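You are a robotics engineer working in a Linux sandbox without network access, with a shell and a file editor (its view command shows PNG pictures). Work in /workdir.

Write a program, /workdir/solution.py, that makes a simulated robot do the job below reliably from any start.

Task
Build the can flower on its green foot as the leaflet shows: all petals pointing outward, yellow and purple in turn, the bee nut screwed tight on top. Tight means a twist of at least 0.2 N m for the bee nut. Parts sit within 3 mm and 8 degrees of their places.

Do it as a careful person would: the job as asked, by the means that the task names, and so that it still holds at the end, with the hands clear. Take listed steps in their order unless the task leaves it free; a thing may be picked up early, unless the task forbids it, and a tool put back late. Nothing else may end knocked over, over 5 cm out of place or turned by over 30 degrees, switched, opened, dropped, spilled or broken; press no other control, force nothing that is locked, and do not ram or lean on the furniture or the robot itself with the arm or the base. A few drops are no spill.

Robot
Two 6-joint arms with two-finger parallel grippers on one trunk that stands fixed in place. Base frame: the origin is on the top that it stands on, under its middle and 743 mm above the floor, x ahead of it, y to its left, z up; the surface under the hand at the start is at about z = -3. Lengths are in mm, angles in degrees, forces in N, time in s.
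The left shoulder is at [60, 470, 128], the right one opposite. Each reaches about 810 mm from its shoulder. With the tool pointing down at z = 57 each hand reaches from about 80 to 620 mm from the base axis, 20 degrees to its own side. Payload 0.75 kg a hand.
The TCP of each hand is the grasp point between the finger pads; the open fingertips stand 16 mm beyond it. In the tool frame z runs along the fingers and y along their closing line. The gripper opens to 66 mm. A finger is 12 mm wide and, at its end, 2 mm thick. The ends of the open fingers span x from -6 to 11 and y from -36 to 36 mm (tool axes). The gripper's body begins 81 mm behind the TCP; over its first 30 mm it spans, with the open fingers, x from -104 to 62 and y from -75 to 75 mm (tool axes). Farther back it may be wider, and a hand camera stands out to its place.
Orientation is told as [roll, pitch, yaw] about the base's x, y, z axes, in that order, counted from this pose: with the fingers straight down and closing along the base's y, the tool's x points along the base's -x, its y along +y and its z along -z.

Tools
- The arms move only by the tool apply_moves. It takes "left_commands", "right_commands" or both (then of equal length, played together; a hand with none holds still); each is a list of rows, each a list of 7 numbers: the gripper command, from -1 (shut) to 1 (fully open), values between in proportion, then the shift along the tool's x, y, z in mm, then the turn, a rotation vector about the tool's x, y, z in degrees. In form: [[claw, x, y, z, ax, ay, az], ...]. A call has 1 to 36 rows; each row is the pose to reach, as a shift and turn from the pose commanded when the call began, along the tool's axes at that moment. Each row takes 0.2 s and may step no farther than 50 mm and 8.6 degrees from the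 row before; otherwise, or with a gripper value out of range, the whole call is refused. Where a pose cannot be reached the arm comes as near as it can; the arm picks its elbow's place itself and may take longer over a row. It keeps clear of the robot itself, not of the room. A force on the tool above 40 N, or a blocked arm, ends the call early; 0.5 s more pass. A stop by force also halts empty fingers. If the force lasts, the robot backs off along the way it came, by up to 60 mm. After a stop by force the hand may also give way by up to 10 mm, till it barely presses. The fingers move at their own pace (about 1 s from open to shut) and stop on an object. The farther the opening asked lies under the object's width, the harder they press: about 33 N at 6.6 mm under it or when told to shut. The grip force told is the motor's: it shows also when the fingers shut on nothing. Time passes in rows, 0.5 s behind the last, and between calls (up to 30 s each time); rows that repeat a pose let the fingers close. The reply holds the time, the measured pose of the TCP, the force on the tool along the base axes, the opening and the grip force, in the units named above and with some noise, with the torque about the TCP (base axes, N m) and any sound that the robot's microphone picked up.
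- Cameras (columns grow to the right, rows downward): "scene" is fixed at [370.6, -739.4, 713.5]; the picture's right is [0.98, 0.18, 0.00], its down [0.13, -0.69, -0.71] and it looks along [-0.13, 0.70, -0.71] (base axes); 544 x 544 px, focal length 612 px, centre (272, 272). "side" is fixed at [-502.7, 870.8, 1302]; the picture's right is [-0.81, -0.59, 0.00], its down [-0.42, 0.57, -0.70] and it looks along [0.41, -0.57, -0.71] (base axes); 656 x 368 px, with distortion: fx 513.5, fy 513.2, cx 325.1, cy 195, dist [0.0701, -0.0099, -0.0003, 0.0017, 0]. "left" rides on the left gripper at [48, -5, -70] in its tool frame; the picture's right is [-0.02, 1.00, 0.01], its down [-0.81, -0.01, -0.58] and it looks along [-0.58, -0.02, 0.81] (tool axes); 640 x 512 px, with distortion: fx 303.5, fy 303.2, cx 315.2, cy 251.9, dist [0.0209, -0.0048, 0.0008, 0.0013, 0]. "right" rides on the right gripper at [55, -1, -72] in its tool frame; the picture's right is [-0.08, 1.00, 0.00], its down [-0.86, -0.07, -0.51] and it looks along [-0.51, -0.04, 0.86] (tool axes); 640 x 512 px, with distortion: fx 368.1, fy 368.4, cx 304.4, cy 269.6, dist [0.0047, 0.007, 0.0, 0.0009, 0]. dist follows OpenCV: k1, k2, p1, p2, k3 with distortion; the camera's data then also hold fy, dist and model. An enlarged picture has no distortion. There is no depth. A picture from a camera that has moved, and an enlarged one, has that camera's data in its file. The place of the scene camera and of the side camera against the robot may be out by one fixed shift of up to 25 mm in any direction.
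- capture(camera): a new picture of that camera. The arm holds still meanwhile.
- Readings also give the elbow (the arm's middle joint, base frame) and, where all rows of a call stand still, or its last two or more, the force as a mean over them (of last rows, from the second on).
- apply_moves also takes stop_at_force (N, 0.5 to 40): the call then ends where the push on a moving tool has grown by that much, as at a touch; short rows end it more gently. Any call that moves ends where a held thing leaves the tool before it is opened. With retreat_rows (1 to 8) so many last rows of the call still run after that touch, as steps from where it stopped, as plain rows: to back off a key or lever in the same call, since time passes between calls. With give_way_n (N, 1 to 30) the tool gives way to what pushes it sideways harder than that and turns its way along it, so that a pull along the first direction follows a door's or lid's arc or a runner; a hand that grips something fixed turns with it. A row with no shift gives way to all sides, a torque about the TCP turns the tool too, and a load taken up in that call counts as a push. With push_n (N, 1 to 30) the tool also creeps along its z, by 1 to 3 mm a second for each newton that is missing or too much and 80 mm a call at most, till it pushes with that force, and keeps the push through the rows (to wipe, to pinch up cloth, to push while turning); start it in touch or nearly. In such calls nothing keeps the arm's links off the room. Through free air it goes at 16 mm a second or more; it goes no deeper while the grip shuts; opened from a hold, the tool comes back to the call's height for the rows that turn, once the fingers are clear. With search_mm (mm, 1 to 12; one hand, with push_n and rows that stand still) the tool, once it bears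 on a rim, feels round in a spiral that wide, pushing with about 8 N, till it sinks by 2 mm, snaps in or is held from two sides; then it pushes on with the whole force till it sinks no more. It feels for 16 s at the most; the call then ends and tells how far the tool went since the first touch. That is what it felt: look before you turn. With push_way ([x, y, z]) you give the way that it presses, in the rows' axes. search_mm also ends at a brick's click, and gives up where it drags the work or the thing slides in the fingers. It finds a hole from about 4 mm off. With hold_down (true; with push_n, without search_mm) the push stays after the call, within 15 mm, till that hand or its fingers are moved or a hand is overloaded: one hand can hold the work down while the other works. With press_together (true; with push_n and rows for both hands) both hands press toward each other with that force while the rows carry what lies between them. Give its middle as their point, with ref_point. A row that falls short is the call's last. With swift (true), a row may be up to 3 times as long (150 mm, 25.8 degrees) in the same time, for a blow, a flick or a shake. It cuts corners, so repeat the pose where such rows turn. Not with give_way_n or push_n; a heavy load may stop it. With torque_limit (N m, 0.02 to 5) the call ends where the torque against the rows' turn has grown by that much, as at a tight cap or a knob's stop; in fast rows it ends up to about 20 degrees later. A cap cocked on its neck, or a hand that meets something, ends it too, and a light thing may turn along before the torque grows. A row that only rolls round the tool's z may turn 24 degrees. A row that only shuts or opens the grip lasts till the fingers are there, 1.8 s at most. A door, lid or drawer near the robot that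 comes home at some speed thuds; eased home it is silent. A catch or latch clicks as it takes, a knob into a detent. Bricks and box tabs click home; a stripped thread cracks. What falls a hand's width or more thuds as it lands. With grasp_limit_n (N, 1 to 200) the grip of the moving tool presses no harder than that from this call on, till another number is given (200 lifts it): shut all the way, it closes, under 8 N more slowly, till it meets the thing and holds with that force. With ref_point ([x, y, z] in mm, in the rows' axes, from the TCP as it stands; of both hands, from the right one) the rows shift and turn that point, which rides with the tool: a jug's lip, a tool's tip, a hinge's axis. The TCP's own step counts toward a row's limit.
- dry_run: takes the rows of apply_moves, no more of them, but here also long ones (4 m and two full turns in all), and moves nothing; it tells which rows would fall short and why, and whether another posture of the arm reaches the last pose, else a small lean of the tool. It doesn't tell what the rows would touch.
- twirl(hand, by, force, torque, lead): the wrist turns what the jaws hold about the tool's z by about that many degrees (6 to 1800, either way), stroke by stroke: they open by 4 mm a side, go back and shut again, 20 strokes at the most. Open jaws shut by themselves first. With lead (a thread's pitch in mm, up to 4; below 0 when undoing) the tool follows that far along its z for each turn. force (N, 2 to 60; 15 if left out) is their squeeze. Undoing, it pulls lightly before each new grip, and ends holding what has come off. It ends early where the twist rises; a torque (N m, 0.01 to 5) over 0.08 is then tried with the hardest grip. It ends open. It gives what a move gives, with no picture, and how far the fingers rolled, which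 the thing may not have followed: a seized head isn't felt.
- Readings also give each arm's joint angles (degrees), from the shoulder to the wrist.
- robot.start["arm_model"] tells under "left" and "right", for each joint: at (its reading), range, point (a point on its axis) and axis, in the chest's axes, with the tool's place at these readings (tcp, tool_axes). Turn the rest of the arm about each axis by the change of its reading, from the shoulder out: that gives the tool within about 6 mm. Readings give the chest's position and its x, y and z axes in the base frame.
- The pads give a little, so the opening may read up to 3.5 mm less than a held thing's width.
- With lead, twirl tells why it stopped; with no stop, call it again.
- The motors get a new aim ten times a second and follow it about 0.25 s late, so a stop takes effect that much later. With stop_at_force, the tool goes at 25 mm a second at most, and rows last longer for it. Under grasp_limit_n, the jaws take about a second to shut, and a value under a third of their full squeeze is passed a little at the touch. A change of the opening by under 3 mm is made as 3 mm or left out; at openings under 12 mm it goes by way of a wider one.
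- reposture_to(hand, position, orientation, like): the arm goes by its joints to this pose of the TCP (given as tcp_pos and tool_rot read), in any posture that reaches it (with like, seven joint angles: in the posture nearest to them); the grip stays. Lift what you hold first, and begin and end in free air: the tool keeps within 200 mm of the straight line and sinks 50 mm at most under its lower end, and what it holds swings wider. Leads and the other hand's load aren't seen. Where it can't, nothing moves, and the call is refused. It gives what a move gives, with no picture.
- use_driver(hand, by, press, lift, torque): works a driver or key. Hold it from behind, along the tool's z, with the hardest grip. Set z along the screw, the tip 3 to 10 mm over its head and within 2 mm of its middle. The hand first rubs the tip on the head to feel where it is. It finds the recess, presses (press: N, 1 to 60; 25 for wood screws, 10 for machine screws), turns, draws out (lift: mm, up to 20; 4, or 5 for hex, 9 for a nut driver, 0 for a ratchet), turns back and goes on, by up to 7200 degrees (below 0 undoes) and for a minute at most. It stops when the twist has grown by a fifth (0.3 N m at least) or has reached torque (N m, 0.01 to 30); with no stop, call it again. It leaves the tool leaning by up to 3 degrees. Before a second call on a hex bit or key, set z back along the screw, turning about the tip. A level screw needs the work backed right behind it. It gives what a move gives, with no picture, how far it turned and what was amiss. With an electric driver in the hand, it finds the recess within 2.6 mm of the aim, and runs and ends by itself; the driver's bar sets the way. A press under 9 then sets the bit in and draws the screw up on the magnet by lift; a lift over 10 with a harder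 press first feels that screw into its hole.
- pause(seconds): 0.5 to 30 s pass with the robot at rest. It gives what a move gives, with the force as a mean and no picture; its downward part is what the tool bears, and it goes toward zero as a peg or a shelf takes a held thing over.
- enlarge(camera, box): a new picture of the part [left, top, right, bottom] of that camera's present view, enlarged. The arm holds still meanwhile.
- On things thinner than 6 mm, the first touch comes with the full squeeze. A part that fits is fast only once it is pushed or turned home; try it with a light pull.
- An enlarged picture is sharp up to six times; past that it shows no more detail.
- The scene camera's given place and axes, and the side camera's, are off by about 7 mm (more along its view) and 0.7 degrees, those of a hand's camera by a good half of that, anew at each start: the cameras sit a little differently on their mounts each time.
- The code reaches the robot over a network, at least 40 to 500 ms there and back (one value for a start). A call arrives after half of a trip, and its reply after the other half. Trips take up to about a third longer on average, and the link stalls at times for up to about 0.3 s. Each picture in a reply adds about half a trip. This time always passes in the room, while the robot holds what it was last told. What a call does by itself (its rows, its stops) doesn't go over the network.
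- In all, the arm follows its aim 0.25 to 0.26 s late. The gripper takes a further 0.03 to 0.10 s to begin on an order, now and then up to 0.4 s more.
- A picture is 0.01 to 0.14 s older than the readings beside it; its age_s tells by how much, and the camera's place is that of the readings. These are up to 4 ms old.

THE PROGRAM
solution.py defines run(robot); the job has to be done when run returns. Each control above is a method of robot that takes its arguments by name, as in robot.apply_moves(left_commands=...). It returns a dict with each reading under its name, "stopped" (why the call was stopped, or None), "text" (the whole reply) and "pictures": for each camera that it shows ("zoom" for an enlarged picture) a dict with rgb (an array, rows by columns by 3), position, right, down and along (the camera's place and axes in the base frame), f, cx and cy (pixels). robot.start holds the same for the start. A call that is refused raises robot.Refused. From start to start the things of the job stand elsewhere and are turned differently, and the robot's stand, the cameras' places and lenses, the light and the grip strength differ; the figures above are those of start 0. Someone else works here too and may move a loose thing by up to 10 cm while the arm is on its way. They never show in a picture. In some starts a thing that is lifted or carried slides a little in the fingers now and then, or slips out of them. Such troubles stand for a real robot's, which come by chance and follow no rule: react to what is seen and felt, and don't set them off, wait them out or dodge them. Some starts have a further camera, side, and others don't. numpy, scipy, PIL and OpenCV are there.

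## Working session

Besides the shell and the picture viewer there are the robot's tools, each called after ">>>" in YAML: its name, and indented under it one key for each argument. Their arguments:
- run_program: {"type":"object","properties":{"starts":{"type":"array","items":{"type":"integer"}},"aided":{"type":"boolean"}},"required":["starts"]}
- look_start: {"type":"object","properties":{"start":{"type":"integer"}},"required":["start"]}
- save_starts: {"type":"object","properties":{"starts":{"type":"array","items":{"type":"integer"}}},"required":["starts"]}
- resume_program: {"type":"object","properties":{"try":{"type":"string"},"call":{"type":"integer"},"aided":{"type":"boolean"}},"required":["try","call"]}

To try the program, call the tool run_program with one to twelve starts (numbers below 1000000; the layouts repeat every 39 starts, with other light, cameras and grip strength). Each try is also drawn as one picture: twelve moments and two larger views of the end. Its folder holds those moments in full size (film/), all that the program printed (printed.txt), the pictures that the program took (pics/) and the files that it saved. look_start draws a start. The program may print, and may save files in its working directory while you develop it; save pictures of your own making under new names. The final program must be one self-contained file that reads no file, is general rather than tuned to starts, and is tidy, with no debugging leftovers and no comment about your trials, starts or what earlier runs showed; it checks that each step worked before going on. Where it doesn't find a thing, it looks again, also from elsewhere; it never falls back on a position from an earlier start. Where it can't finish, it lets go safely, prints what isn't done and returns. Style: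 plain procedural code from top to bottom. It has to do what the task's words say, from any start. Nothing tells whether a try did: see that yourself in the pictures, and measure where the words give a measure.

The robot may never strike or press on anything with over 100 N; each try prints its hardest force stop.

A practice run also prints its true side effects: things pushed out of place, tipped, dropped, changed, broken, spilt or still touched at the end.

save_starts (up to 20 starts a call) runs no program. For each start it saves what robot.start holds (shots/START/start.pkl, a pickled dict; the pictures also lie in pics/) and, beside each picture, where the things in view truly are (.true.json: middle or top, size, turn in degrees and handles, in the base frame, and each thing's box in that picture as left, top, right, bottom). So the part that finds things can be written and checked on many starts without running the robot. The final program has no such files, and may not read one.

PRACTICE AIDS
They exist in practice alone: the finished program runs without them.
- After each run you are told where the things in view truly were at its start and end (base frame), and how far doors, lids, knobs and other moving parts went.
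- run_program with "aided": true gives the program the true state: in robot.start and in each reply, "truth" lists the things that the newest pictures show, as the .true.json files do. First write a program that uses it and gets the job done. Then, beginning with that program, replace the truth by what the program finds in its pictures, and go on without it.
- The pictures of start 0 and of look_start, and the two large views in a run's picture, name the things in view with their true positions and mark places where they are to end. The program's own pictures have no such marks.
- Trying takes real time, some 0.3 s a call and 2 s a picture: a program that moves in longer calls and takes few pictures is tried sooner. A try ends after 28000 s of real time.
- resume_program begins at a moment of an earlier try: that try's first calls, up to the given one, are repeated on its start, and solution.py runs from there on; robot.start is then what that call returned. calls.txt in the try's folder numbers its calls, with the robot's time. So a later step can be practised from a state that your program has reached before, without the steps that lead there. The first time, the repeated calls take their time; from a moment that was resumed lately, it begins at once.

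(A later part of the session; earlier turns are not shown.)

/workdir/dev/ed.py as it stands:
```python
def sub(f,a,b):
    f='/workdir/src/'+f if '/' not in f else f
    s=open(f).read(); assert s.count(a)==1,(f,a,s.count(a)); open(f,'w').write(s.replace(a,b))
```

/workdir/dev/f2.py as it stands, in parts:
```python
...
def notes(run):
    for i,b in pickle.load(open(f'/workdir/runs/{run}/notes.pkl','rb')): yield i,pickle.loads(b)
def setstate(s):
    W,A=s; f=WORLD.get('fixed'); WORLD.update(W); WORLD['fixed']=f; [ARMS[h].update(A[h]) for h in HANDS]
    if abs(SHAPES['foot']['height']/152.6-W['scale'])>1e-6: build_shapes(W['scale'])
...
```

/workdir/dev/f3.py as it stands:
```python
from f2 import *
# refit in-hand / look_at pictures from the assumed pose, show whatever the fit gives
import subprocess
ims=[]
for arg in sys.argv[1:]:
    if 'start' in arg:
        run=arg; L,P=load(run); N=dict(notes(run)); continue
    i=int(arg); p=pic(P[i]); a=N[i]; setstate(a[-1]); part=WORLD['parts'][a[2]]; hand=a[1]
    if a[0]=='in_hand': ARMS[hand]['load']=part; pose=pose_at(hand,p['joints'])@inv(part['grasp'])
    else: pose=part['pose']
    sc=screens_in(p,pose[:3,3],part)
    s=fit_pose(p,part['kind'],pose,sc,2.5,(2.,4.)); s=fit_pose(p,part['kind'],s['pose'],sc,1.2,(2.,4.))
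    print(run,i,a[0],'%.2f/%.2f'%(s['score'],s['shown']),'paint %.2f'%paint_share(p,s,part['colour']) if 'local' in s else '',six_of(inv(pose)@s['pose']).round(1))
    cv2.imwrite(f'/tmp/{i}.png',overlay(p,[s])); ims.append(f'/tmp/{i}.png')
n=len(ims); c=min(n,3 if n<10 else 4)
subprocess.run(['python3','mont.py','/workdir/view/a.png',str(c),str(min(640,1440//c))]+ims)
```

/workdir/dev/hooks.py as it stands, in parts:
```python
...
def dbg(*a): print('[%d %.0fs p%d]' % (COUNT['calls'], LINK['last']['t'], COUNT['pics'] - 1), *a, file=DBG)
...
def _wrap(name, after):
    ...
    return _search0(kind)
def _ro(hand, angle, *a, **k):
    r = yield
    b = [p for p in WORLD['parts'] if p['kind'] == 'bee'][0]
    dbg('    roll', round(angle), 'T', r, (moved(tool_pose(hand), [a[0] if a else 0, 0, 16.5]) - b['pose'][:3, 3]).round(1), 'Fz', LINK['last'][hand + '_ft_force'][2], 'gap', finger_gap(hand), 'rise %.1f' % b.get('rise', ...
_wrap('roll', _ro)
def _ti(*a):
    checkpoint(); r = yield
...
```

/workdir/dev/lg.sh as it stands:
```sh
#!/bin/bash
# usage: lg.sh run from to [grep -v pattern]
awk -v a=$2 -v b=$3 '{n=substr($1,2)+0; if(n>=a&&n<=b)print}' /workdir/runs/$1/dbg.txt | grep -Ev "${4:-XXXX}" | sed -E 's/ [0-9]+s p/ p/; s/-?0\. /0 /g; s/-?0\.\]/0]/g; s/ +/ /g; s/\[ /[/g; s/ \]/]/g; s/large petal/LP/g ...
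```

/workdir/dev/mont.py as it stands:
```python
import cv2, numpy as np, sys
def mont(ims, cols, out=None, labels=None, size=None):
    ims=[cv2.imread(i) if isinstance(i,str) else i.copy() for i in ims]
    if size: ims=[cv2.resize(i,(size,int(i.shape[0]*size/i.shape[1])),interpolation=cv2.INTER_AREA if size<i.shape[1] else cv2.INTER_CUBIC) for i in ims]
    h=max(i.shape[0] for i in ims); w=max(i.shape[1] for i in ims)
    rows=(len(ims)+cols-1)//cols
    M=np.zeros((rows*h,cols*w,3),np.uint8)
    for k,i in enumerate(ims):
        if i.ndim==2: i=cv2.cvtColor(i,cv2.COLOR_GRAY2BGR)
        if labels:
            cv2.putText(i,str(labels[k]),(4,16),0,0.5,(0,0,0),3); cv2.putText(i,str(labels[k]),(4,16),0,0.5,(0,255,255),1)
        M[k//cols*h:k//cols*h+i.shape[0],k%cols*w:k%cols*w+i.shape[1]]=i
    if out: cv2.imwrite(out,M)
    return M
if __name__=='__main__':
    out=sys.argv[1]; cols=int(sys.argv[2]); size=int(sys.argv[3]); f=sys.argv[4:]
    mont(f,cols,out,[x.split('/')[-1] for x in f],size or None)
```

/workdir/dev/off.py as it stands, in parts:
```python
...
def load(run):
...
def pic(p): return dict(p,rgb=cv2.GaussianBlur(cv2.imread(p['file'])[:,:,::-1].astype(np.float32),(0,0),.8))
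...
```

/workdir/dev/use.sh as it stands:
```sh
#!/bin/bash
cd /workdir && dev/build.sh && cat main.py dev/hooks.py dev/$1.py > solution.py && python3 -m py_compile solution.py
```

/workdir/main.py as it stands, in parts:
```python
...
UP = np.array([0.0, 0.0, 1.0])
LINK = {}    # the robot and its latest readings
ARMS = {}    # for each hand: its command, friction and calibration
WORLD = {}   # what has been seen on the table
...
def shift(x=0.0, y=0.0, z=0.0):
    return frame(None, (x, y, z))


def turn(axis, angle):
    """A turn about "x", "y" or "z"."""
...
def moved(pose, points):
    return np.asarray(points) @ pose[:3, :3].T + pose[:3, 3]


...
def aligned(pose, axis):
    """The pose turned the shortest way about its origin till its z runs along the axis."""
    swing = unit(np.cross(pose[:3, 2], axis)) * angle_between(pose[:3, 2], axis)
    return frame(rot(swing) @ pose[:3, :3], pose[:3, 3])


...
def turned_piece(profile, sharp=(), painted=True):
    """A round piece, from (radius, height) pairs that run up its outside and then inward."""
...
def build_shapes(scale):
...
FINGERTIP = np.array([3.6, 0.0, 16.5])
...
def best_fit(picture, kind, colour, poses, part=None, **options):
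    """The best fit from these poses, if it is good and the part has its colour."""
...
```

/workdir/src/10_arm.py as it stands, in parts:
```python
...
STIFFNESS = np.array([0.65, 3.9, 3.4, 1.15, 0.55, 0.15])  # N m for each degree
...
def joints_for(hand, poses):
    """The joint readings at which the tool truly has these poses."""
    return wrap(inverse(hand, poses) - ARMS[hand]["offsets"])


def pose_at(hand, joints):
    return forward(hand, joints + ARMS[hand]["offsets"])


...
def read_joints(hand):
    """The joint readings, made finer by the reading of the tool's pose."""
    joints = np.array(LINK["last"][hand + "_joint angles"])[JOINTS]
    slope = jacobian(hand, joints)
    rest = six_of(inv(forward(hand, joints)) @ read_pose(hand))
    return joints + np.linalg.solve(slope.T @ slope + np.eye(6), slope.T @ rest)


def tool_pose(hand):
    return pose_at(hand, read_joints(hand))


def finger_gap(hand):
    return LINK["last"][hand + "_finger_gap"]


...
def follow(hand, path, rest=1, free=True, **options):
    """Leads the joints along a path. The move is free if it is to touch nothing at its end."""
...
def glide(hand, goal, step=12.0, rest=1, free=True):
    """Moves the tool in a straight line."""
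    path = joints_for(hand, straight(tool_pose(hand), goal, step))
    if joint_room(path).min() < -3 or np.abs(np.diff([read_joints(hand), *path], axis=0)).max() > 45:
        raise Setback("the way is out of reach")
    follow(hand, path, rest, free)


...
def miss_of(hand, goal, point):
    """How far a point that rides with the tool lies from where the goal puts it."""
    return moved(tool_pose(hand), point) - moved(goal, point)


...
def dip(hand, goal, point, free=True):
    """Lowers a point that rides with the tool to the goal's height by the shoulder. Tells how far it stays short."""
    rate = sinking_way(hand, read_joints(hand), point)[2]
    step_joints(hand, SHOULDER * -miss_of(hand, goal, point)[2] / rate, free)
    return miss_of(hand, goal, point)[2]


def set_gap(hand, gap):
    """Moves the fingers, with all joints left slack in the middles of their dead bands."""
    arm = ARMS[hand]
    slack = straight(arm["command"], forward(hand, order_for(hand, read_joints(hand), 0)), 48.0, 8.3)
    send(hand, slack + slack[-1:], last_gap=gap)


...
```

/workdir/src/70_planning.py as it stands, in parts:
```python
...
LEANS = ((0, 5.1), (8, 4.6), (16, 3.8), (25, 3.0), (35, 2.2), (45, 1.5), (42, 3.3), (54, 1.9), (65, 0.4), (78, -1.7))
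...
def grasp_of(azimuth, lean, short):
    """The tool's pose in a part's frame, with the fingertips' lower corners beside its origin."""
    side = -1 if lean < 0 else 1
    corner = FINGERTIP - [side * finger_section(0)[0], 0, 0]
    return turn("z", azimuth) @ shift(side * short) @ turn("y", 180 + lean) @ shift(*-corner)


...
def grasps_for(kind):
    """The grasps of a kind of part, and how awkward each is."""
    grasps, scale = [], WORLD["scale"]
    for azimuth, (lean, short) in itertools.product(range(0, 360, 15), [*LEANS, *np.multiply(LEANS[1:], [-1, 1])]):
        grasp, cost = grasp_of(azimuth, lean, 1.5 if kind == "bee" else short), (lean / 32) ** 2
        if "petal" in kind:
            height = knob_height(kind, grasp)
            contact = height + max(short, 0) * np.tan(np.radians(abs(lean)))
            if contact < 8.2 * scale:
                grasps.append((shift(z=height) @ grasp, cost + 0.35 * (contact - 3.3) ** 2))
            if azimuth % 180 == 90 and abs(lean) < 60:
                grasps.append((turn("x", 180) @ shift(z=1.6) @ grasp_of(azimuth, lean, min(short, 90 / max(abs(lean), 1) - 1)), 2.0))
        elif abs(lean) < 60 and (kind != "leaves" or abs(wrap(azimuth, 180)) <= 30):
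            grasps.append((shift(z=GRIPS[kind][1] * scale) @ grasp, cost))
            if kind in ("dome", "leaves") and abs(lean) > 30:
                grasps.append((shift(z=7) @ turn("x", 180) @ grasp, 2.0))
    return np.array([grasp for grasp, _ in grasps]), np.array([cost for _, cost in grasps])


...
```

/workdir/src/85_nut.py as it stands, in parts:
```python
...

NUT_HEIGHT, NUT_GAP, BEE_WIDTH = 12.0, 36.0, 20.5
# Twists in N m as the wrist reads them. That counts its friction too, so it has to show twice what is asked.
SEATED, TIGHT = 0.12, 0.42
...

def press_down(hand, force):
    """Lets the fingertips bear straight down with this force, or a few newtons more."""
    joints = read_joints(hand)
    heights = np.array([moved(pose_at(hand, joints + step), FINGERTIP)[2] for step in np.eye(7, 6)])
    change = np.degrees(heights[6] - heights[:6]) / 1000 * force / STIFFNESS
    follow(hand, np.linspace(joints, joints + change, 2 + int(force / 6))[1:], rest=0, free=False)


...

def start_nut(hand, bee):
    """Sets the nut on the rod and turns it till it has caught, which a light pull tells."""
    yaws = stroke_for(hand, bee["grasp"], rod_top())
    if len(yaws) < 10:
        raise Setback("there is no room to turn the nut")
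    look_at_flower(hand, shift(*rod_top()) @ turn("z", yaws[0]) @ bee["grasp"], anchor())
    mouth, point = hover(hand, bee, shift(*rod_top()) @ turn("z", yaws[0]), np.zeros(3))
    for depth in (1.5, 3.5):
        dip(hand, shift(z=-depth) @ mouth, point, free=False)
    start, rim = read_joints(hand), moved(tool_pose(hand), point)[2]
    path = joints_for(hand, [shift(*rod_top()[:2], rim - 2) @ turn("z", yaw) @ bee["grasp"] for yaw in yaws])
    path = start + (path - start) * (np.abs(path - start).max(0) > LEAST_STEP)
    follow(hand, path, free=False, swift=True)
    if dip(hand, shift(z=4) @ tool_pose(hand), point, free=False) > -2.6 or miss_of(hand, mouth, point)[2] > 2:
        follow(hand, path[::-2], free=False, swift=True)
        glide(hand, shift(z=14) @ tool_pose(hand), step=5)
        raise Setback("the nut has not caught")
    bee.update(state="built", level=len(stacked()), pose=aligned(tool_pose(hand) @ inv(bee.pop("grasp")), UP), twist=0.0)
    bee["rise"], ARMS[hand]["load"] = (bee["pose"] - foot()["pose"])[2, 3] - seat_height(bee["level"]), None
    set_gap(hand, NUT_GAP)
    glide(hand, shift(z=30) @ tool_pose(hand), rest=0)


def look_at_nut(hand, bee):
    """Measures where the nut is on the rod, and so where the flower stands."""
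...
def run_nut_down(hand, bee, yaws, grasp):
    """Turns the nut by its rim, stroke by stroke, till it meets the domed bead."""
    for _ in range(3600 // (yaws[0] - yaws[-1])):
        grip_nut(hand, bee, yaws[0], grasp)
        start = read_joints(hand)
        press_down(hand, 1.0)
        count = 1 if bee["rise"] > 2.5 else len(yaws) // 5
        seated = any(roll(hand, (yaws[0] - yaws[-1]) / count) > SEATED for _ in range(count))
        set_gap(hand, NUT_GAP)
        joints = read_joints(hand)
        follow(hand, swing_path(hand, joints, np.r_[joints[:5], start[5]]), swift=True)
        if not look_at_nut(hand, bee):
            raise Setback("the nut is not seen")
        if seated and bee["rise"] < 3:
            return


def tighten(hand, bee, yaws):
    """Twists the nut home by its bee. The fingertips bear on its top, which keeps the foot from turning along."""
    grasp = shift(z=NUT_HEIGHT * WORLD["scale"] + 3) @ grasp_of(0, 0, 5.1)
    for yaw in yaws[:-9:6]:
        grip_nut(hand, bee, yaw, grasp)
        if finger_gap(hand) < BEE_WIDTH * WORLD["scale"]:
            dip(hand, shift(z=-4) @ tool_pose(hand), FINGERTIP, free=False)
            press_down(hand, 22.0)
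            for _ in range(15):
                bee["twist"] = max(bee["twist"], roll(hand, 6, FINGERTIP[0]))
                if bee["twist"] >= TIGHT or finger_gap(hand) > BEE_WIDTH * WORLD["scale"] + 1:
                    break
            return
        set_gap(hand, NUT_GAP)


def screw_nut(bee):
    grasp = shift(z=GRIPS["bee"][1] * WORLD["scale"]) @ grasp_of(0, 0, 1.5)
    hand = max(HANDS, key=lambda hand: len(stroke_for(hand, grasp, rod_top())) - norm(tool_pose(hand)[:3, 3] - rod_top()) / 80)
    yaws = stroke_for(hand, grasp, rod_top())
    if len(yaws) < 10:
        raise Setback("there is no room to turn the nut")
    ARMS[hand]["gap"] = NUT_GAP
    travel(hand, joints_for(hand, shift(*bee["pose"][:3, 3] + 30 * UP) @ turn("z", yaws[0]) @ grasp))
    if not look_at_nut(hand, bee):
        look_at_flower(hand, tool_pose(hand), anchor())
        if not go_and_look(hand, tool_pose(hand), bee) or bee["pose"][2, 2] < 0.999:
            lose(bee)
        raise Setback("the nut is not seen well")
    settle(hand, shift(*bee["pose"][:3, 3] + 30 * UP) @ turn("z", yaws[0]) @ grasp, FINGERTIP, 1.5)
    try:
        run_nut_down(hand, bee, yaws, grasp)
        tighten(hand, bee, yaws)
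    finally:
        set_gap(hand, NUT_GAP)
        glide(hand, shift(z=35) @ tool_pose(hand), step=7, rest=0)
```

```bash
cd /workdir && python3 - <<'E'
import sys,re; sys.path.insert(0,'dev')
from ed import sub
s=open('src/85_nut.py').read()
a=s.index('def press_down'); b=s.index('def start_nut')
s=s[:a]+'''def screw(hand, start, angles, force, point=FINGERTIP):
    """Turns a tool pose clockwise by these angles about a point of the tool, which bears down with a force in N.

    Tells the twist that this takes at the end.
    """
    axis = shift(*moved(start, point))
    path = joints_for(hand, [axis @ shift(z=-PITCH * angle / 360) @ turn("z", -angle) @ inv(axis) @ start for angle in angles])
    heights = np.array([moved(pose_at(hand, path[0] + step), point)[2] for step in np.eye(7, 6)])
    bearing_down = np.degrees(heights[6] - heights[:6]) / 1000 / STIFFNESS
    follow(hand, path + np.outer(force, bearing_down), rest=0, free=False, swift=True)
    return LINK["last"][hand + "_ft_torque"][2]


'''+s[b:]
a=s.index('    start, rim = read_joints'); b=s.index('        glide(hand, shift(z=14)')
s=s[:a]+'''    start, angles = tool_pose(hand), yaws[0] - yaws
    screw(hand, start, angles, 2.0, point)
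    if dip(hand, shift(z=4) @ tool_pose(hand), point, free=False) > -2.6 or miss_of(hand, mouth, point)[2] > 2:
        screw(hand, start, angles[::-2], 0.0, point)
'''+s[b:]
a=s.index('        start = read_joints(hand)\n        press_down'); b=s.index('        if not look_at_nut(hand, bee):\n            raise')
s=s[:a]+'''        start, angles = tool_pose(hand), yaws[0] - yaws[1::2]
        for piece in np.array_split(angles, 1 if bee["rise"] > 2.5 else len(angles) // 3):
            seated = screw(hand, start, piece, 0.5) > SEATED
            if seated:
                break
        set_gap(hand, NUT_GAP)
        screw(hand, start, np.linspace(piece[-1], 0, piece[-1] // 20 + 2), 0.0)
'''+s[b:]
a=s.index('            press_down(hand, 22.0)'); b=s.index('                if bee["twist"] >= TIGHT')
s=s[:a]+'''            start = tool_pose(hand)
            screw(hand, start, np.zeros(4), np.linspace(5, PRESS, 4))
            for angle in range(6, 91, 6):
                bee["twist"] = max(bee["twist"], screw(hand, start, [angle - 3, angle], PRESS))
'''+s[b:]
s=s.replace('NUT_HEIGHT, NUT_GAP, BEE_WIDTH = 12.0, 36.0, 20.5','NUT_HEIGHT, NUT_GAP, BEE_WIDTH, PITCH = 12.0, 36.0, 20.5, 1.0\nPRESS = 24.0')
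open('src/85_nut.py','w').write(s)
sub('70_planning.py','1.5 if kind == "bee" else short','short')
sub('85_nut.py','grasp_of(0, 0, 1.5)','grasp_of(0, *LEANS[0])')
sub('85_nut.py','grasp_of(0, 0, 5.1)','grasp_of(0, *LEANS[0])')
h=open('dev/hooks.py').read()
a=h.index('def _ro('); b=h.index('def _ti(')
h=h[:a]+'''def _ro(hand, start, angles, force, *a, **k):
    r = yield
    b = [p for p in WORLD['parts'] if p['kind'] == 'bee'][0]
    dbg('    screw', round(angles[-1]), 'T', r, miss_of(hand, start, FINGERTIP).round(1), 'Fz', LINK['last'][hand + '_ft_force'][2], 'gap', finger_gap(hand), 'rise %.1f' % b.get('rise', 0))
_wrap('screw', _ro)
'''+h[b:]
open('dev/hooks.py','w').write(h)
E
dev/use.sh e15
```

```text
(no output)
```

>>> resume_program:
  try: "017_start22"
  call: 926

```text
start 22: the program ran to its end; ended at 1231 s after 87 calls; force stops 0; side effects: none; picture: runs/034_start22/film.png
truly, at the start (base frame, mm): flower foot middle [348.0, 81.0, 72.0], turned 180.0 degrees; long stem bead middle [177.0, 193.0, 9.0], turned 70.0 degrees; pair of leaves middle [431.0, 27.0, 4.0], turned -102.0 degrees; long stem bead middle [222.0, 236.0, 9.0], turned -11.0 degrees; large slotted disc middle [403.0, 206.0, 9.0], turned -129.0 degrees; spacer bead middle [320.0, 349.0, 5.0], turned -154.0 degrees; small slotted disc middle [350.0, -85.0, 9.0], turned -140.0 degrees; domed bead middle [454.0, -87.0, 4.0], turned -46.0 degrees; large petal middle [249.0, 11.0, 0.0], turned 81.0 degrees; large petal middle [340.0, -288.0, 12.0], turned -52.0 degrees; large petal middle [141.0, 26.0, 0.0], turned 90.0 degrees; large petal middle [139.0, -241.0, 0.0], turned -149.0 degrees; large petal middle [228.0, -287.0, 8.0], turned -164.0 degrees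; large petal middle [133.0, -118.0, 0.0], turned -153.0 degrees; small petal middle [80.0, 167.0, 9.0], turned -32.0 degrees; small petal middle [529.0, 355.0, 9.0], turned -8.0 degrees
truly, at the end (base frame, mm): flower foot middle [352.0, 80.0, 72.0], turned 169.0 degrees; pair of leaves middle [352.0, 80.0, 43.0], turned 169.0 degrees; long stem bead middle [351.0, 80.0, 26.0], turned -48.0 degrees; large slotted disc middle [352.0, 79.0, 80.0], turned 114.0 degrees; small slotted disc middle [352.0, 79.0, 115.0], turned -145.0 degrees; domed bead middle [352.0, 80.0, 131.0], turned -39.0 degrees; large petal middle [377.0, 119.0, 90.0], turned 32.0 degrees; large petal middle [292.0, 86.0, 83.0], turned 174.0 degrees; large petal middle [316.0, 31.0, 83.0], turned -126.0 degrees; large petal middle [327.0, 135.0, 83.0], turned 114.0 degrees; large petal middle [411.0, 73.0, 83.0], turned -7.0 degrees; large petal middle [376.0, 25.0, 83.0], turned -66.0 degrees; small petal middle [390.0, 106.0, 116.0], turned 37.0 degrees; small petal middle [393.0, 60.0, 116.0], turned -25.0 degrees; small petal middle [356.0, 34.0, 116.0], turned -85.0 degrees; small petal middle [314.0, 53.0, 116.0], turned -145.0 degrees
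0.47
[] {'calls': 87, 'pics': 11} 558 3
```

```bash
cd /workdir && dev/lg.sh 034_start22 10 152 settle | cut -c1-150 | head -80
```

```text
[12 p1] in_hand T [0.85/0.58] gap 24.1 [-0.1 -0.3 0.3] [0.4 -2.5 0]
[12 p1] MOVE bee brass held [170 120 0] tilt 0 0.0 l az 30 lean 2 steps 1 
[14 p2] look_at small disc T [0.87/0.22] [-2.1 0.6 0.3] [0.1 -0.3 -0.3]
[16 p3] in_hand T [0.82/0.60] gap 24.1 [-0.1 0 0.4] [-0.2 0.4 0]
[18 p3] dip push 8.5 [-0.1 -0.4 1.]
[19 p3] dip push 3.0 [-0.1 -0.4 3.]
[20 p3] screw 330 T 0.04 [0.4 0.3 -1.4] Fz 4.3 gap 24.1 rise 0.0
[21 p3] dip push -4.0 [-0.1 0 -3.9]
[25 p4] look_at bee T [0.71/1.00, 0.78/1.00] [-0.1 -0.3 1.1] [0 0 0]
[30 p4] screw 330 T 0.01 [0.4 0.6 -0.8] Fz 2.7 gap 23.8 rise 7.2
[32 p4] screw 0 T 0.0 [0.2 -0.4 0] Fz 3.2 gap 35.7 rise 7.2
[33 p5] look_at bee T [0.82/1.00] [0 0.2 -1.8] [0 0 0]
[36 p5] screw 330 T 0.0 [0 0.2 -1.] Fz 3.0 gap 23.8 rise 5.3
[38 p5] screw 0 T 0.0 [2. 0.7 0.4] Fz -0.4 gap 36.0 rise 5.3
[39 p6] look_at bee T [0.77/1.00] [-0.1 -0.6 0.6] [0 0 0]
[43 p6] screw 330 T 0.04 [0.8 0.7 -1.] Fz -0.6 gap 24.1 rise 5.9
[45 p6] screw 0 T -0.02 [-0.7 -0.4 -0.1] Fz 0.0 gap 36.0 rise 5.9
[46 p7] look_at bee T [0.82/1.00] [0 0.4 -2.4] [0 0 0]
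[51 p7] screw 330 T 0.01 [0.3 0.2 -0.5] Fz 1.7 gap 23.8 rise 3.5
[53 p7] screw 0 T 0.01 [0.4 0.4 0.7] Fz -0.5 gap 35.7 rise 3.5
[54 p8] look_at bee T [0.81/1.00] [0.2 -0.3 -1.] [0 0 0]
[58 p8] screw 330 T 0.05 [2.5 0.7 -0.9] Fz -0.4 gap 23.8 rise 2.5
[60 p8] screw 0 T -0.04 [0.6 0.6 -0.7] Fz 2.8 gap 36.0 rise 2.5
[61 p9] look_at bee T [0.80/1.00] [2.2 0.3 -0.2] [0 0 0]
[65 p9] screw 70 T 0.05 [-2. 0.2 -0.2] Fz -0.1 gap 24.1 rise 2.3
[66 p9] screw 150 T 0.05 [-1. 1.8 -0.4] Fz 0.9 gap 24.1 rise 2.3
[67 p9] screw 210 T 0.04 [0.4 2. -0.1] Fz 3.2 gap 24.1 rise 2.3
[68 p9] screw 270 T 0.18 [1.8 1.3 -1.] Fz 3.5 gap 23.8 rise 2.3
[70 p9] screw 0 T 0.0 [1.3 -1. 0.2] Fz -1.5 gap 35.7 rise 2.3
[71 p10] look_at bee T [0.74/1.00] [1.8 -0.4 -0.9] [0 0 0]
[77 p10] dip push 4.0 [-0.3 0 3.7]
[78 p10] screw 0 T -0.07 [-0.5 0.3 -4.3] Fz 26.9 gap 18.8 rise 1.4
[79 p10] screw 6 T -0.05 [0.2 0.8 -4.2] Fz 22.2 gap 18.3 rise 1.4
[80 p10] screw 12 T 0.06 [0.5 1.2 -4.2] Fz 23.2 gap 17.7 rise 1.4
[81 p10] screw 18 T 0.12 [0.3 1.1 -4.2] Fz 21.5 gap 17.4 rise 1.4
[82 p10] screw 24 T 0.01 [0.8 1.7 -4.1] Fz 26.1 gap 17.1 rise 1.4
[83 p10] screw 30 T 0.23 [1.3 2.2 -4.1] Fz 27.9 gap 16.8 rise 1.4
[84 p10] screw 36 T 0.36 [1.7 2.3 -4.1] Fz 33.3 gap 16.5 rise 1.4
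[85 p10] screw 42 T 0.47 [1.9 2.3 -4.3] Fz 27.1 gap 16.5 rise 1.4
```

```bash
cd /workdir
cat dev/f2.py | head -30; python3 dev/f2.py 034_start22 0 1 5 6
```

```text
from off import *
def notes(run):
    for i,b in pickle.load(open(f'/workdir/runs/{run}/notes.pkl','rb')): yield i,pickle.loads(b)
def setstate(s):
    W,A=s; f=WORLD.get('fixed'); WORLD.update(W); WORLD['fixed']=f; [ARMS[h].update(A[h]) for h in HANDS]
    if abs(SHAPES['foot']['height']/152.6-W['scale'])>1e-6: build_shapes(W['scale'])
if __name__=='__main__':
    # usage: run picnumbers...
    run=sys.argv[1]; L,P=load(run); want=[int(a) for a in sys.argv[2:]]; ims=[]; N={}
    for i,a in notes(run): N[i]=a
    for i in want:
        p=pic(P[i]); a=N.get(i)
        if a: setstate(a[-1]); im=overlay(p,[s for s in a[3] if s][-1:] if a[0]!='parts_in' else a[3])
        else: im=bgr(p)
        cv2.putText(im,str(i),(5,35),0,1.2,(0,0,255),2); cv2.imwrite(f'/tmp/f2_{len(ims)}.png',im); ims.append(f'/tmp/f2_{len(ims)}.png')
    import subprocess; n=len(ims); c=min(n,3 if n<10 else 4)
    subprocess.run(['python3','mont.py','/workdir/view/a.png',str(c),str(min(640,1500//c))]+ims)
python3.13: can't open file '/workdir/mont.py': [Errno 2] No such file or directory
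```

View /workdir/view/a.png

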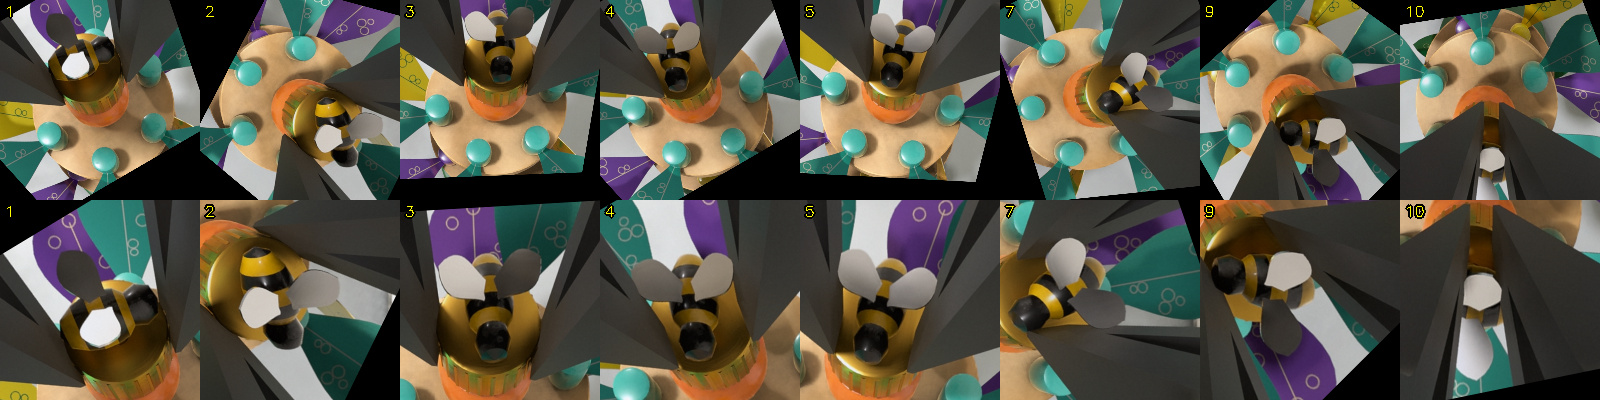

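```bash
cd /workdir && sed -i "s#'mont.py'#'/workdir/dev/mont.py'#" dev/f2.py dev/f3.py; cat dev/off.py; python3 dev/f2.py 034_start22 0 1 6
```

```text
import sys,pickle,glob,time; sys.path.insert(0,'/workdir')
import main as M
from main import *
from mont import mont
np.set_printoptions(precision=2,suppress=True,linewidth=200)
def load(run):
    L=pickle.load(open(f'/workdir/runs/{run}/log.pkl','rb')); k=run.split('start')[1]
    L0=L[0][2] if 'left' in L[0][2].get('pictures',{}) else pickle.load(open('/workdir/runs/017_start22/log.pkl','rb'))[0][2]
    class Rb: start=dict(L0)
    import json
    Rb.start['pictures']={h:dict(json.load(open(f'/workdir/runs/{run}/pics/000_{h}.json')),rgb=np.zeros((512,640,3))) for h in HANDS} if 'pictures' not in L0 else {h:dict(p,rgb=np.zeros((512,640,3))) for h,p in L0['pictures'].items()}
    set_up_arms(Rb); build_shapes(.965); WORLD.update(table=-4,parts=[],fixed=robot_cloud())
    fs=[f for f in sorted(glob.glob(f'/workdir/runs/{run}/pics/*.png'),key=lambda f:int(f.split('/')[-1].split('_')[0])) if '/000_' not in f]
    out=[]
    for n,k,d,c in L:
        if 'left_tcp_pos' in d: last=d
        if 'npic' in d and len(out)<len(fs):
            p=list(d['pictures'].values())[0]; h=k['camera']
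            out.append(dict(size=np.array([640,512]),file=fs[len(out)],hand=h,joints=d['q'].get(h),gap=last.get(h+'_finger_gap'),focal=p['f'],centre=np.array([p['cx'],p['cy']])-.5,truth=d.get('truth'),t=last['t'],tag=p.get('tag'),box=k.get('box')))
    return L,out
def pic(p): return dict(p,rgb=cv2.GaussianBlur(cv2.imread(p['file'])[:,:,::-1].astype(np.float32),(0,0),.8))
def bgr(p): return np.ascontiguousarray(p['rgb'][:,:,::-1].clip(0,255).astype(np.uint8))
def overlay(p,S,im=None):
    im=bgr(p) if im is None else im
    for side in (-1,1):
        rim=FINGERTIP+[0,side*p['gap']/2,0]+np.array([[-7.5,.56*side,-8],[-5.1,0,0],[5.1,0,0],[8.05,.56*side,-8]])
        cv2.polylines(im,[np.round(16*pixels(p,moved(inv(ARMS[p['hand']]['mount']),rim))).astype(np.int32)],False,(255,255,0),1,cv2.LINE_AA,4)
    for i,s in enumerate(S):
        if 'local' not in s: continue
        E,_=seen_edges(p,s['kind'],camera_of(p)@s['local'],screens_in(p,np.full(3,9999.),ARMS[p['hand']]['load'] if ARMS[p['hand']]['load'] and ARMS[p['hand']]['load']['kind']==s['kind'] else None)); uv,n=drawn_edges(p,s['local'],E); d,f=nearest_edges(p,uv,n,2.5)
        for u,o in zip(uv,f&(abs(d)<1)): cv2.circle(im,tuple(np.round(u*16).astype(int)),26,(0,255,0) if o else (0,0,255),-1,cv2.LINE_AA,4)
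        cv2.putText(im,'%s %.2f'%(s['kind'],s['score']),(5,500-36*i),0,1.2,(255,0,0),2)
    return im
```

View /workdir/view/a.png

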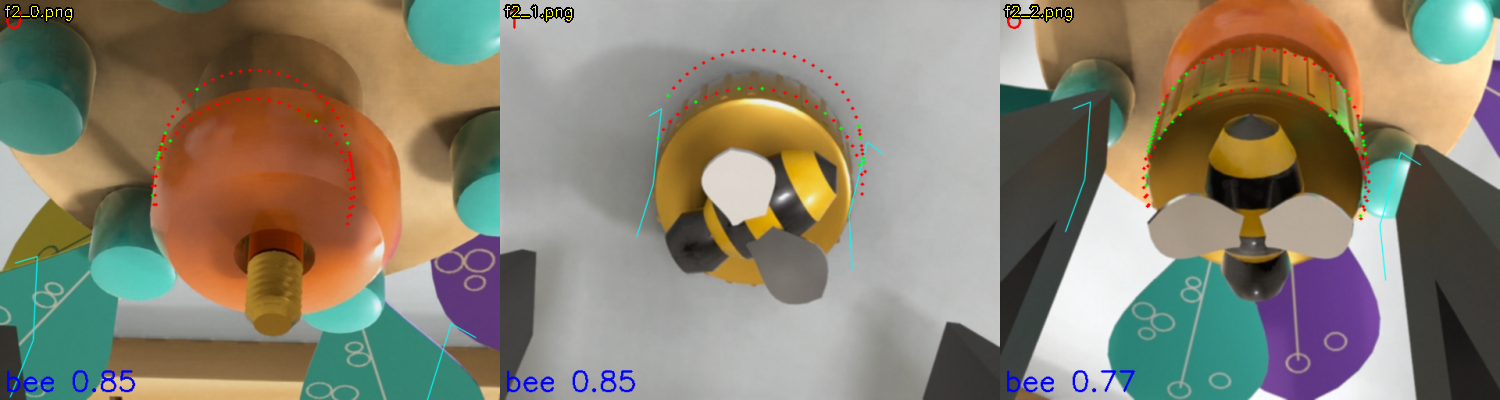

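```bash
cd /workdir && export OMP_NUM_THREADS=1 && python3 - <<'E'
s=open('dev/off.py').read()
s=s.replace("    out=[]\n","    out=[]\n    if 'left' not in L[0][2].get('pictures',{}) and L[0][2].get('pictures'): fs=fs[len(fs)-sum('npic' in e[2] for e in L):]\n")
open('dev/off.py','w').write(s)
E
cat > dev/h3.py <<'E'
from f2 import *
run='034_start22'; L,P=load(run); N={i:a for i,a in notes(run)}
d0=M.design
for prof in ([(12.5,0),(13,1),(13,11),(12.55,12)],[(12.5,0),(12.9,.5),(12.9,11.5),(12.55,12)],[(12.3,0),(12.8,1),(12.8,11),(12.55,12)],[(12.2,0),(12.7,.6),(12.7,11.4),(12.5,12)],[(12.,0),(12.6,1),(12.6,11.4),(12.5,12)],[(12.5,0),(13.2,.8),(13.2,10.5),(12.55,12)]):
    def design():
        d=d0(); d['bee'][0]=turned_piece([(3,0),*prof,(0,12)],sharp=(4,)); return d
    M.design=design; R=[]
    for i in (0,1,3,4,5,6,7,8,9,10):
        a=N[i]; setstate(a[-1]); build_shapes(WORLD['scale']); p=pic(P[i]); part=WORLD['parts'][a[2]]
        s0=[s for s in a[3] if s][-1]; ARMS['left']['load']=part if a[0]=='in_hand' else None
        s=best_fit(p,'bee','brass',[aligned(s0['pose'],UP)],part,reach=3.,slack=(3.,3.))
        T=pose_at('left',p['joints']); R.append([s['score'],np.degrees(s['pose'][:3,2]@T[:3,0]-UP@T[:3,0]),s['pose'][2,3]+.92*i])
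    R=np.array(R); print(prof,R[:,0].mean().round(2),R[:,1].round(1),(R[3:,2]-R[3:,2].mean()).round(1),R[3:,2].mean().round(1),R[0,2].round(1))
E
cd dev && python3 h3.py
```

```text
[(12.5, 0), (13, 1), (13, 11), (12.55, 12)] 0.79 [ 0.1  2.4 -0.2  1.6  1.4  1.4  1.1  1.2  0.7  1.2] [ 0.6 -0.3  0.8 -0.8 -0.5  0.   0.2] 149.1 -0.0
[(12.5, 0), (12.9, 0.5), (12.9, 11.5), (12.55, 12)] 0.75 [ 0.4  2.8  0.3  1.6  1.8  1.7  1.5 -0.2  1.1  1.7] [ 0.3 -0.5  0.2  0.  -0.6  0.2  0.3] 149.1 -0.1
[(12.3, 0), (12.8, 1), (12.8, 11), (12.55, 12)] 0.77 [-0.9  1.3 -1.2  0.4  0.2  0.1 -0.4  0.  -0.3  0.2] [ 0.4 -0.3  0.2 -0.3 -0.2  0.2 -0.1] 148.7 -0.4
[(12.2, 0), (12.7, 0.6), (12.7, 11.4), (12.5, 12)] 0.75 [-0.6  1.9 -0.5  0.7  0.7  0.6  0.5 -1.1  0.5  0.7] [ 1.4 -0.5 -0.3 -0.1 -0.8  0.5 -0.1] 149.5 -0.2
[(12.0, 0), (12.6, 1), (12.6, 11.4), (12.5, 12)] 0.77 [-1.9  0.3 -1.8 -0.4 -0.7 -0.3 -0.8 -2.4 -0.9 -0.6] [ 0.7 -0.8  0.9  0.3 -0.5 -0.3 -0.3] 149.3 -0.1
[(12.5, 0), (13.2, 0.8), (13.2, 10.5), (12.55, 12)] 0.8 [1.8 3.9 1.7 2.8 2.8 2.8 2.8 2.9 2.2 2.9] [ 0.  -0.4  0.1 -0.3 -0.   0.3  0.3] 148.8 -0.4
```

```bash
cd /workdir && cat src/60_survey.py; cat dev/e7.py
```

```text
# ---------------------------------------------------------------- looking over the table, and calibrating

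SURVEY = np.array([[75, -40, 130, -5, 35, -160], [65, 10, 65, -30, 80, -150], [60, -15, 95, -25, 110, -85],
                   [45, 30, 35, 25, 105, 130], [30, -10, 105, 10, 40, 120], [-25, -40, 120, 35, 115, 45],
                   [20, -5, 90, -40, 95, -65], [15, -40, 120, -30, 65, -155]], float)
PATCH_AREAS = {"foot": (2500, 11000), "bead": (130, 650), "leaves": (200, 2300), "large disc": (2200, 7500),
               "small disc": (1600, 5500), "large petal": (35, 2600), "small petal": (35, 1800),
               "dome": (250, 1000), "bee": (50, 1000)}


def same_part(a, b, reach):
    if (a["kind"], a["colour"]) != (b["kind"], b["colour"]) or norm(middle_of(a) - middle_of(b)) > reach:
        return False
    return norm(six_of(inv(a["pose"]) @ twisted_like(b["kind"], b["pose"], a["pose"]))[3:]) < 22


def twisted_like(kind, pose, model):
    """Of the poses that look the same as this one, the one that is turned most like the model."""
    relative, period = pose[:3, :3].T @ model[:3, :3], SHAPES[kind]["period"]
    twist = np.degrees(np.arctan2(relative[1, 0] - relative[0, 1], relative[0, 0] + relative[1, 1]))
    return pose @ turn("z", twist - wrap(twist, period) if period else twist)


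def leeway(hand):
    """How far off, in mm, this hand's camera may still place a thing."""
    views = {sighting["joints"].round().tobytes() for sighting in WORLD["sightings"] if sighting["hand"] == hand}
    return (50, 40, 22, 12)[min(len(views), 3)]


def refind(picture, part):
    """Looks for a known part at or near its place."""
    kind, colour, rest = part["kind"], part["colour"], shift(z=-WORLD["table"]) @ part["pose"]
    twists = (0,) if not SHAPES[kind]["period"] else (0, -5, 5)
    poses = likely_poses(picture, kind, colour_mask(picture, colour), middle_of(part),
                         [turn("z", twist) @ rest for twist in twists], 1)
    sighting = best_fit(picture, kind, colour, poses + [part["pose"]], part)
    return sighting if sighting and same_part(part, sighting, max(15, leeway(picture["hand"]))) else None


def recognise(picture, kind, colour, patch, thorough, part=None):
    place = on_level(picture, outline_of(patch), 10).mean(0)
    poses = likely_poses(picture, kind, patch, place, ways_to_lie(kind, thorough), 8 if thorough else 4)
    doubt = leeway(picture["hand"])
    sighting = best_fit(picture, kind, colour, poses, part, slack=(doubt * 0.7, 10.0))
    return sighting if sighting and sighting["shown"] > 0.55 and abs(lowest_point(sighting) - 5) < doubt else None


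def lowest_point(part):
    return moved(part["pose"], SHAPES[part["kind"]]["hull"])[:, 2].min() - WORLD["table"]


def parts_in(picture, outline, thorough=False):
    """Sightings of the parts within an outline on the table."""
    region, place = covered(picture, [outline]), outline.mean(0)
    per_mm = picture["focal"] / moved(inv(camera_of(picture)), place)[2]
    known = parts_that_are("loose", "built")
    found = [refind(picture, part) for part in known
             if part["state"] == "loose" and norm((middle_of(part) - place)[:2]) < spread(outline) + 10]
    found = [sighting for sighting in found if sighting]
    for kind, colour in wanted() if WORLD["surveyed"] else KIT:
        free = ~grown(parts_mask(picture, found + known * WORLD["surveyed"]), 5)
        if kind == "spacer":
            places = patches(region & free, 250 * per_mm ** 2)[:1] if not found else []
        else:
            least, most = np.array(PATCH_AREAS[kind]) * per_mm ** 2
            places = [patch for patch in patches(~grown(~grown(colour_mask(picture, colour), 3), 3) & free, least)
                      if patch.sum() < most and region[patch].mean() > 0.4][:2]
        for patch in places:
            sighting = recognise(picture, kind, colour, patch, False)
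            sighting = sighting or thorough and recognise(picture, kind, colour, patch, True)
            if sighting and all(norm(middle_of(sighting) - middle_of(earlier)) > 8 for earlier in found):
                found.append(sighting)
    return found


def wanted():
    """The kinds and colours of which parts are still missing."""
    have = [(part["kind"], part["colour"]) for part in WORLD["parts"] if part["state"] != "lost"]
    return [sort for sort, count in KIT.items() if have.count(sort) < count]


def sighted_pose(sighting, scale=None):
    local = sighting["local"]
    return camera_of(sighting) @ frame(local[:3, :3], local[:3, 3] * (scale or WORLD["scale"]) / sighting["scale"])


def group_sightings():
    """Makes a part of each group of sightings that agree."""
    WORLD["parts"] = []
    for sighting in sorted(WORLD["sightings"], key=lambda sighting: -sighting["score"]):
        sighting["pose"] = sighted_pose(sighting)
        near = [part for part in WORLD["parts"] if same_part(
            part, sighting, 8 + max(leeway(sighting["hand"]), leeway(part["sightings"][0]["hand"])))]
        if near:
            min(near, key=lambda part: norm(middle_of(part) - middle_of(sighting)))["sightings"].append(sighting)
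        else:
            WORLD["parts"].append(new_part(sighting))


def new_part(sighting):
    return dict(kind=sighting["kind"], colour=sighting["colour"], pose=sighting["pose"], state="loose",
                sightings=[sighting], failed=[], setbacks=0, **{"set aside": 0})


def resting_errors(kind, pose, table):
    """How far a part that stands upright is from standing level on the table, in units of what is usual."""
    rest = SHAPES[kind]["rests"]["on its tab" if kind == "small petal" else "upright"]
    if angle_between(pose[2, :3], rest[2, :3]) > 12:
        return np.zeros(3)
    usual = [1.0, 1.5, 0.5] if "petal" in kind else [0.1, 0.1, 0.2]
    return np.r_[np.degrees(pose[2, :2] - rest[2, :2]), pose[2, 3] - rest[2, 3] - table] / usual


def sighting_weights(sighting):
    local, radius = sighting["local"], SHAPES[sighting["kind"]]["radius"]
    ray = local[:3, 3] @ local[:3, :3] * (0.001 + 0.06 / radius)
    floor = np.diag([0.2, 0.2, 0.2, 0.2, 0.2, 0.15 if SHAPES[sighting["kind"]]["period"] else 1000]) ** 2
    floor[:3, :3] += np.outer(ray, ray)
    return np.linalg.cholesky(inv(sighting["doubt"] + floor)).T


def fingertip_shape():
    """The edges round the tips of the open fingers, in the tool frame."""
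    edges = []
    for side in (-1, 1):
        rim = FINGERTIP + [0, side * FULL_GAP / 2, 0] + np.array(
            [[-7.5, 0.56 * side, -8], [-5.1, 0, 0], [5.1, 0, 0], [8.05, 0.56 * side, -8]])
        edges += [edge_samples(np.linspace(a, b, 12)[2:-2], unit(b - a), UP, -UP, True) for a, b in zip(rim, rim[1:])]
    return dict(edges=np.vstack(edges), planes=[], middle=FINGERTIP, radius=35.0)


def sight_fingers(picture):
    """Finds how a camera sits on its hand from where it sees the open fingertips."""
    arm = ARMS[picture["hand"]]
    for depth in (-8, 0, 8):
        sighting = dict(pose=camera_of(picture) @ shift(z=depth) @ inv(arm["told_mount"]))
        for reach in (9, 1):
            sighting = fit_pose(picture, "fingertips", sighting["pose"], reach=reach, slack=(6.0, 0.01))
        if sighting["score"] > max(arm["finger_score"], 0.7):
            arm.update(finger_score=sighting["score"], sighted_mount=inv(sighting["local"]))


def apply_calibration(values):
    for hand, (offsets, slip) in zip(HANDS, values[:24].reshape(2, 2, 6)):
        ARMS[hand].update(offsets=offsets, mount=nudge(slip) @ ARMS[hand]["sighted_mount"])
    WORLD["table"] = values[24]


def calibration_errors(values, changes):
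    """For each part, how far its sightings are from its pose, and its pose from resting on the table."""
    apply_calibration(values)
    errors = []
    for part, change in zip(WORLD["parts"], changes):
        pose = part["pose"] @ nudge(change)
        rows = [np.r_[resting_errors(part["kind"], pose, values[24]), 0, 0, 0]]
        for sighting in part["sightings"]:
            seen = sighted_pose(sighting, values[25] / 100)
            rows.append(sighting["weights"] @ six_of(inv(seen) @ twisted_like(part["kind"], pose, seen)))
        errors += rows
    return np.array(errors)


def calibrate(rounds=2):
    """Solves for the joints' offsets, the cameras' mounts, the table's height, the parts' size and their poses."""
    usual = np.r_[np.zeros(24), -4, 96.5]
    slips = [0.15 if ARMS[hand]["finger_score"] else 4.0 for hand in HANDS]
    spreads = np.r_[np.ravel([[2, 1, 1, 4, 2, 4, slip, slip, slip, 0.4, 0.4, 0.4] for slip in slips]), 6, 3]
    values = WORLD.get("calibration", usual)
    group_sightings()
    parts = WORLD["parts"]
    owners = np.repeat(range(len(parts)), [1 + len(part["sightings"]) for part in parts])
    still = np.zeros((len(parts), 6))
    for tolerance in np.geomspace(40, 3, rounds) if parts else ():
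        errors = calibration_errors(values, still)
        slopes = np.zeros((len(errors), 6, 26 + still.size))
        for i, step in enumerate(np.eye(26) / 100):
            slopes[:, :, i] = (calibration_errors(values + step, still) - errors) * 100
        for i, step in enumerate(np.eye(6) / 100):
            slopes[range(len(errors)), :, 26 + 6 * owners + i] = (calibration_errors(values, still + step) - errors) * 100
        stiffness = np.r_[spreads, np.full(still.size, 100)] ** -2.0
        step = np.zeros(len(stiffness))
        for width in np.geomspace(5 * tolerance, 3, 4):
            weights = 1 / np.hypot(1, norm(errors + slopes @ step, axis=1) / width)
            rows, rest = (slopes * weights[:, None, None]).reshape(-1, len(step)), (errors * weights[:, None]).ravel()
            step = np.linalg.solve(rows.T @ rows + np.diag(stiffness),
                                   stiffness * np.r_[usual - values, still.ravel()] - rows.T @ rest)
        values = values + step[:26]
        for part, change in zip(parts, step[26:].reshape(-1, 6)):
            part["pose"] = part["pose"] @ nudge(change)
    WORLD["calibration"] = values
    apply_calibration(values)
    build_shapes(values[25] / 100)


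def known_at(outline):
    """The known part that fills this outline, if there is one."""
    for part in parts_that_are("loose", "built"):
        if cKDTree(part_cloud(part)[:, :2]).query(outline[:, :2])[0].max() < (6 if WORLD["surveyed"] else 22):
            return part
    return None


def look_round(hand, thorough=False):
    """Takes a wide picture and a close one of each thing in it that is new or helps to calibrate."""
    wide = take_picture(hand)
    learn_cast(wide)
    outlines = []
    for outline in spots_in(wide):
        if all(norm(outline.mean(0) - earlier.mean(0)) > 0.75 * spread(earlier) for earlier in outlines):
            outlines.append(outline)
    eye = camera_of(wide)[:3, 3]
    outlines = [(outline, known_at(outline)) for outline in outlines if norm(outline.mean(0) - eye) < 560]
    new = [outline for outline, part in outlines if not part
           and (thorough or sum(norm(outline.mean(0) - place) < 15 for place in WORLD["blanks"]) < 2)]
    known = sorted(((outline, part) for outline, part in outlines if part and not WORLD["surveyed"]),
                   key=lambda pair: 12 * len(pair[1]["sightings"]) - min(SHAPES[pair[1]["kind"]]["radius"], 45))
    sightings = []
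    for outline in new + [outline for outline, _ in known[:5]]:
        found = parts_in(zoom_on(hand, outline, 14 if spread(outline) > 14 else 45), outline, thorough)
        sightings += [sighting for sighting in found if not any(same_part(sighting, seen, 8) for seen in sightings)]
        if not found:
            WORLD["blanks"].append(outline.mean(0))
    return wide, sightings


def survey():
    """Looks over the table with both hands, finds the parts and calibrates the arms on them."""
    views = []
    for hand, joints in itertools.product(HANDS, SURVEY):
        travel(hand, joints)
        wide, sightings = look_round(hand)
        views.append(wide)
        sight_fingers(wide)
        WORLD["sightings"] += [dict(sighting, weights=sighting_weights(sighting)) for sighting in sightings]
        if sightings:
            calibrate()
    calibrate(rounds=3)
    ranked = sorted(WORLD["parts"], key=lambda part: -sum(sighting["score"] ** 2 for sighting in part["sightings"]))
    ranked = [part for part in ranked if -6 < lowest_point(part) < 25]
    WORLD["parts"] = [part for sort, count in KIT.items()
                      for part in [part for part in ranked if sort == (part["kind"], part["colour"])][:count]]
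    WORLD["surveyed"] = True
    map_table(views)


def begin(robot):
    set_up_arms(robot)
    WORLD.update(table=-4.0, parts=[], sightings=[], blanks=[], fixed=robot_cloud(), surveyed=False)
    build_shapes(0.965)
    SHAPES["fingertips"] = fingertip_shape()
    for hand in HANDS:
        start = read_joints(hand)
        drawn_in = np.r_[start[0], PARKED[1:]]
        follow(hand, swing_path(hand, start, drawn_in) + swing_path(hand, drawn_in, PARKED), swift=True)


def run(robot):
    global PATIENCE
    PATIENCE=14
    try:
        begin(robot); survey(); parts_that_are('loose',kind='foot')[0]['state']='built'; foot()['pose']=levelled('foot',foot()['pose'])
        dbg(WORLD['calibration'],wanted(),[ARMS[h]['finger_score'] for h in HANDS],round(time.time()-T0),round(time.process_time()))
        build_flower(1); checkpoint()
    finally: save_log(); print(kinds_due(),COUNT,round(time.time()-T0),round(time.process_time()))
```

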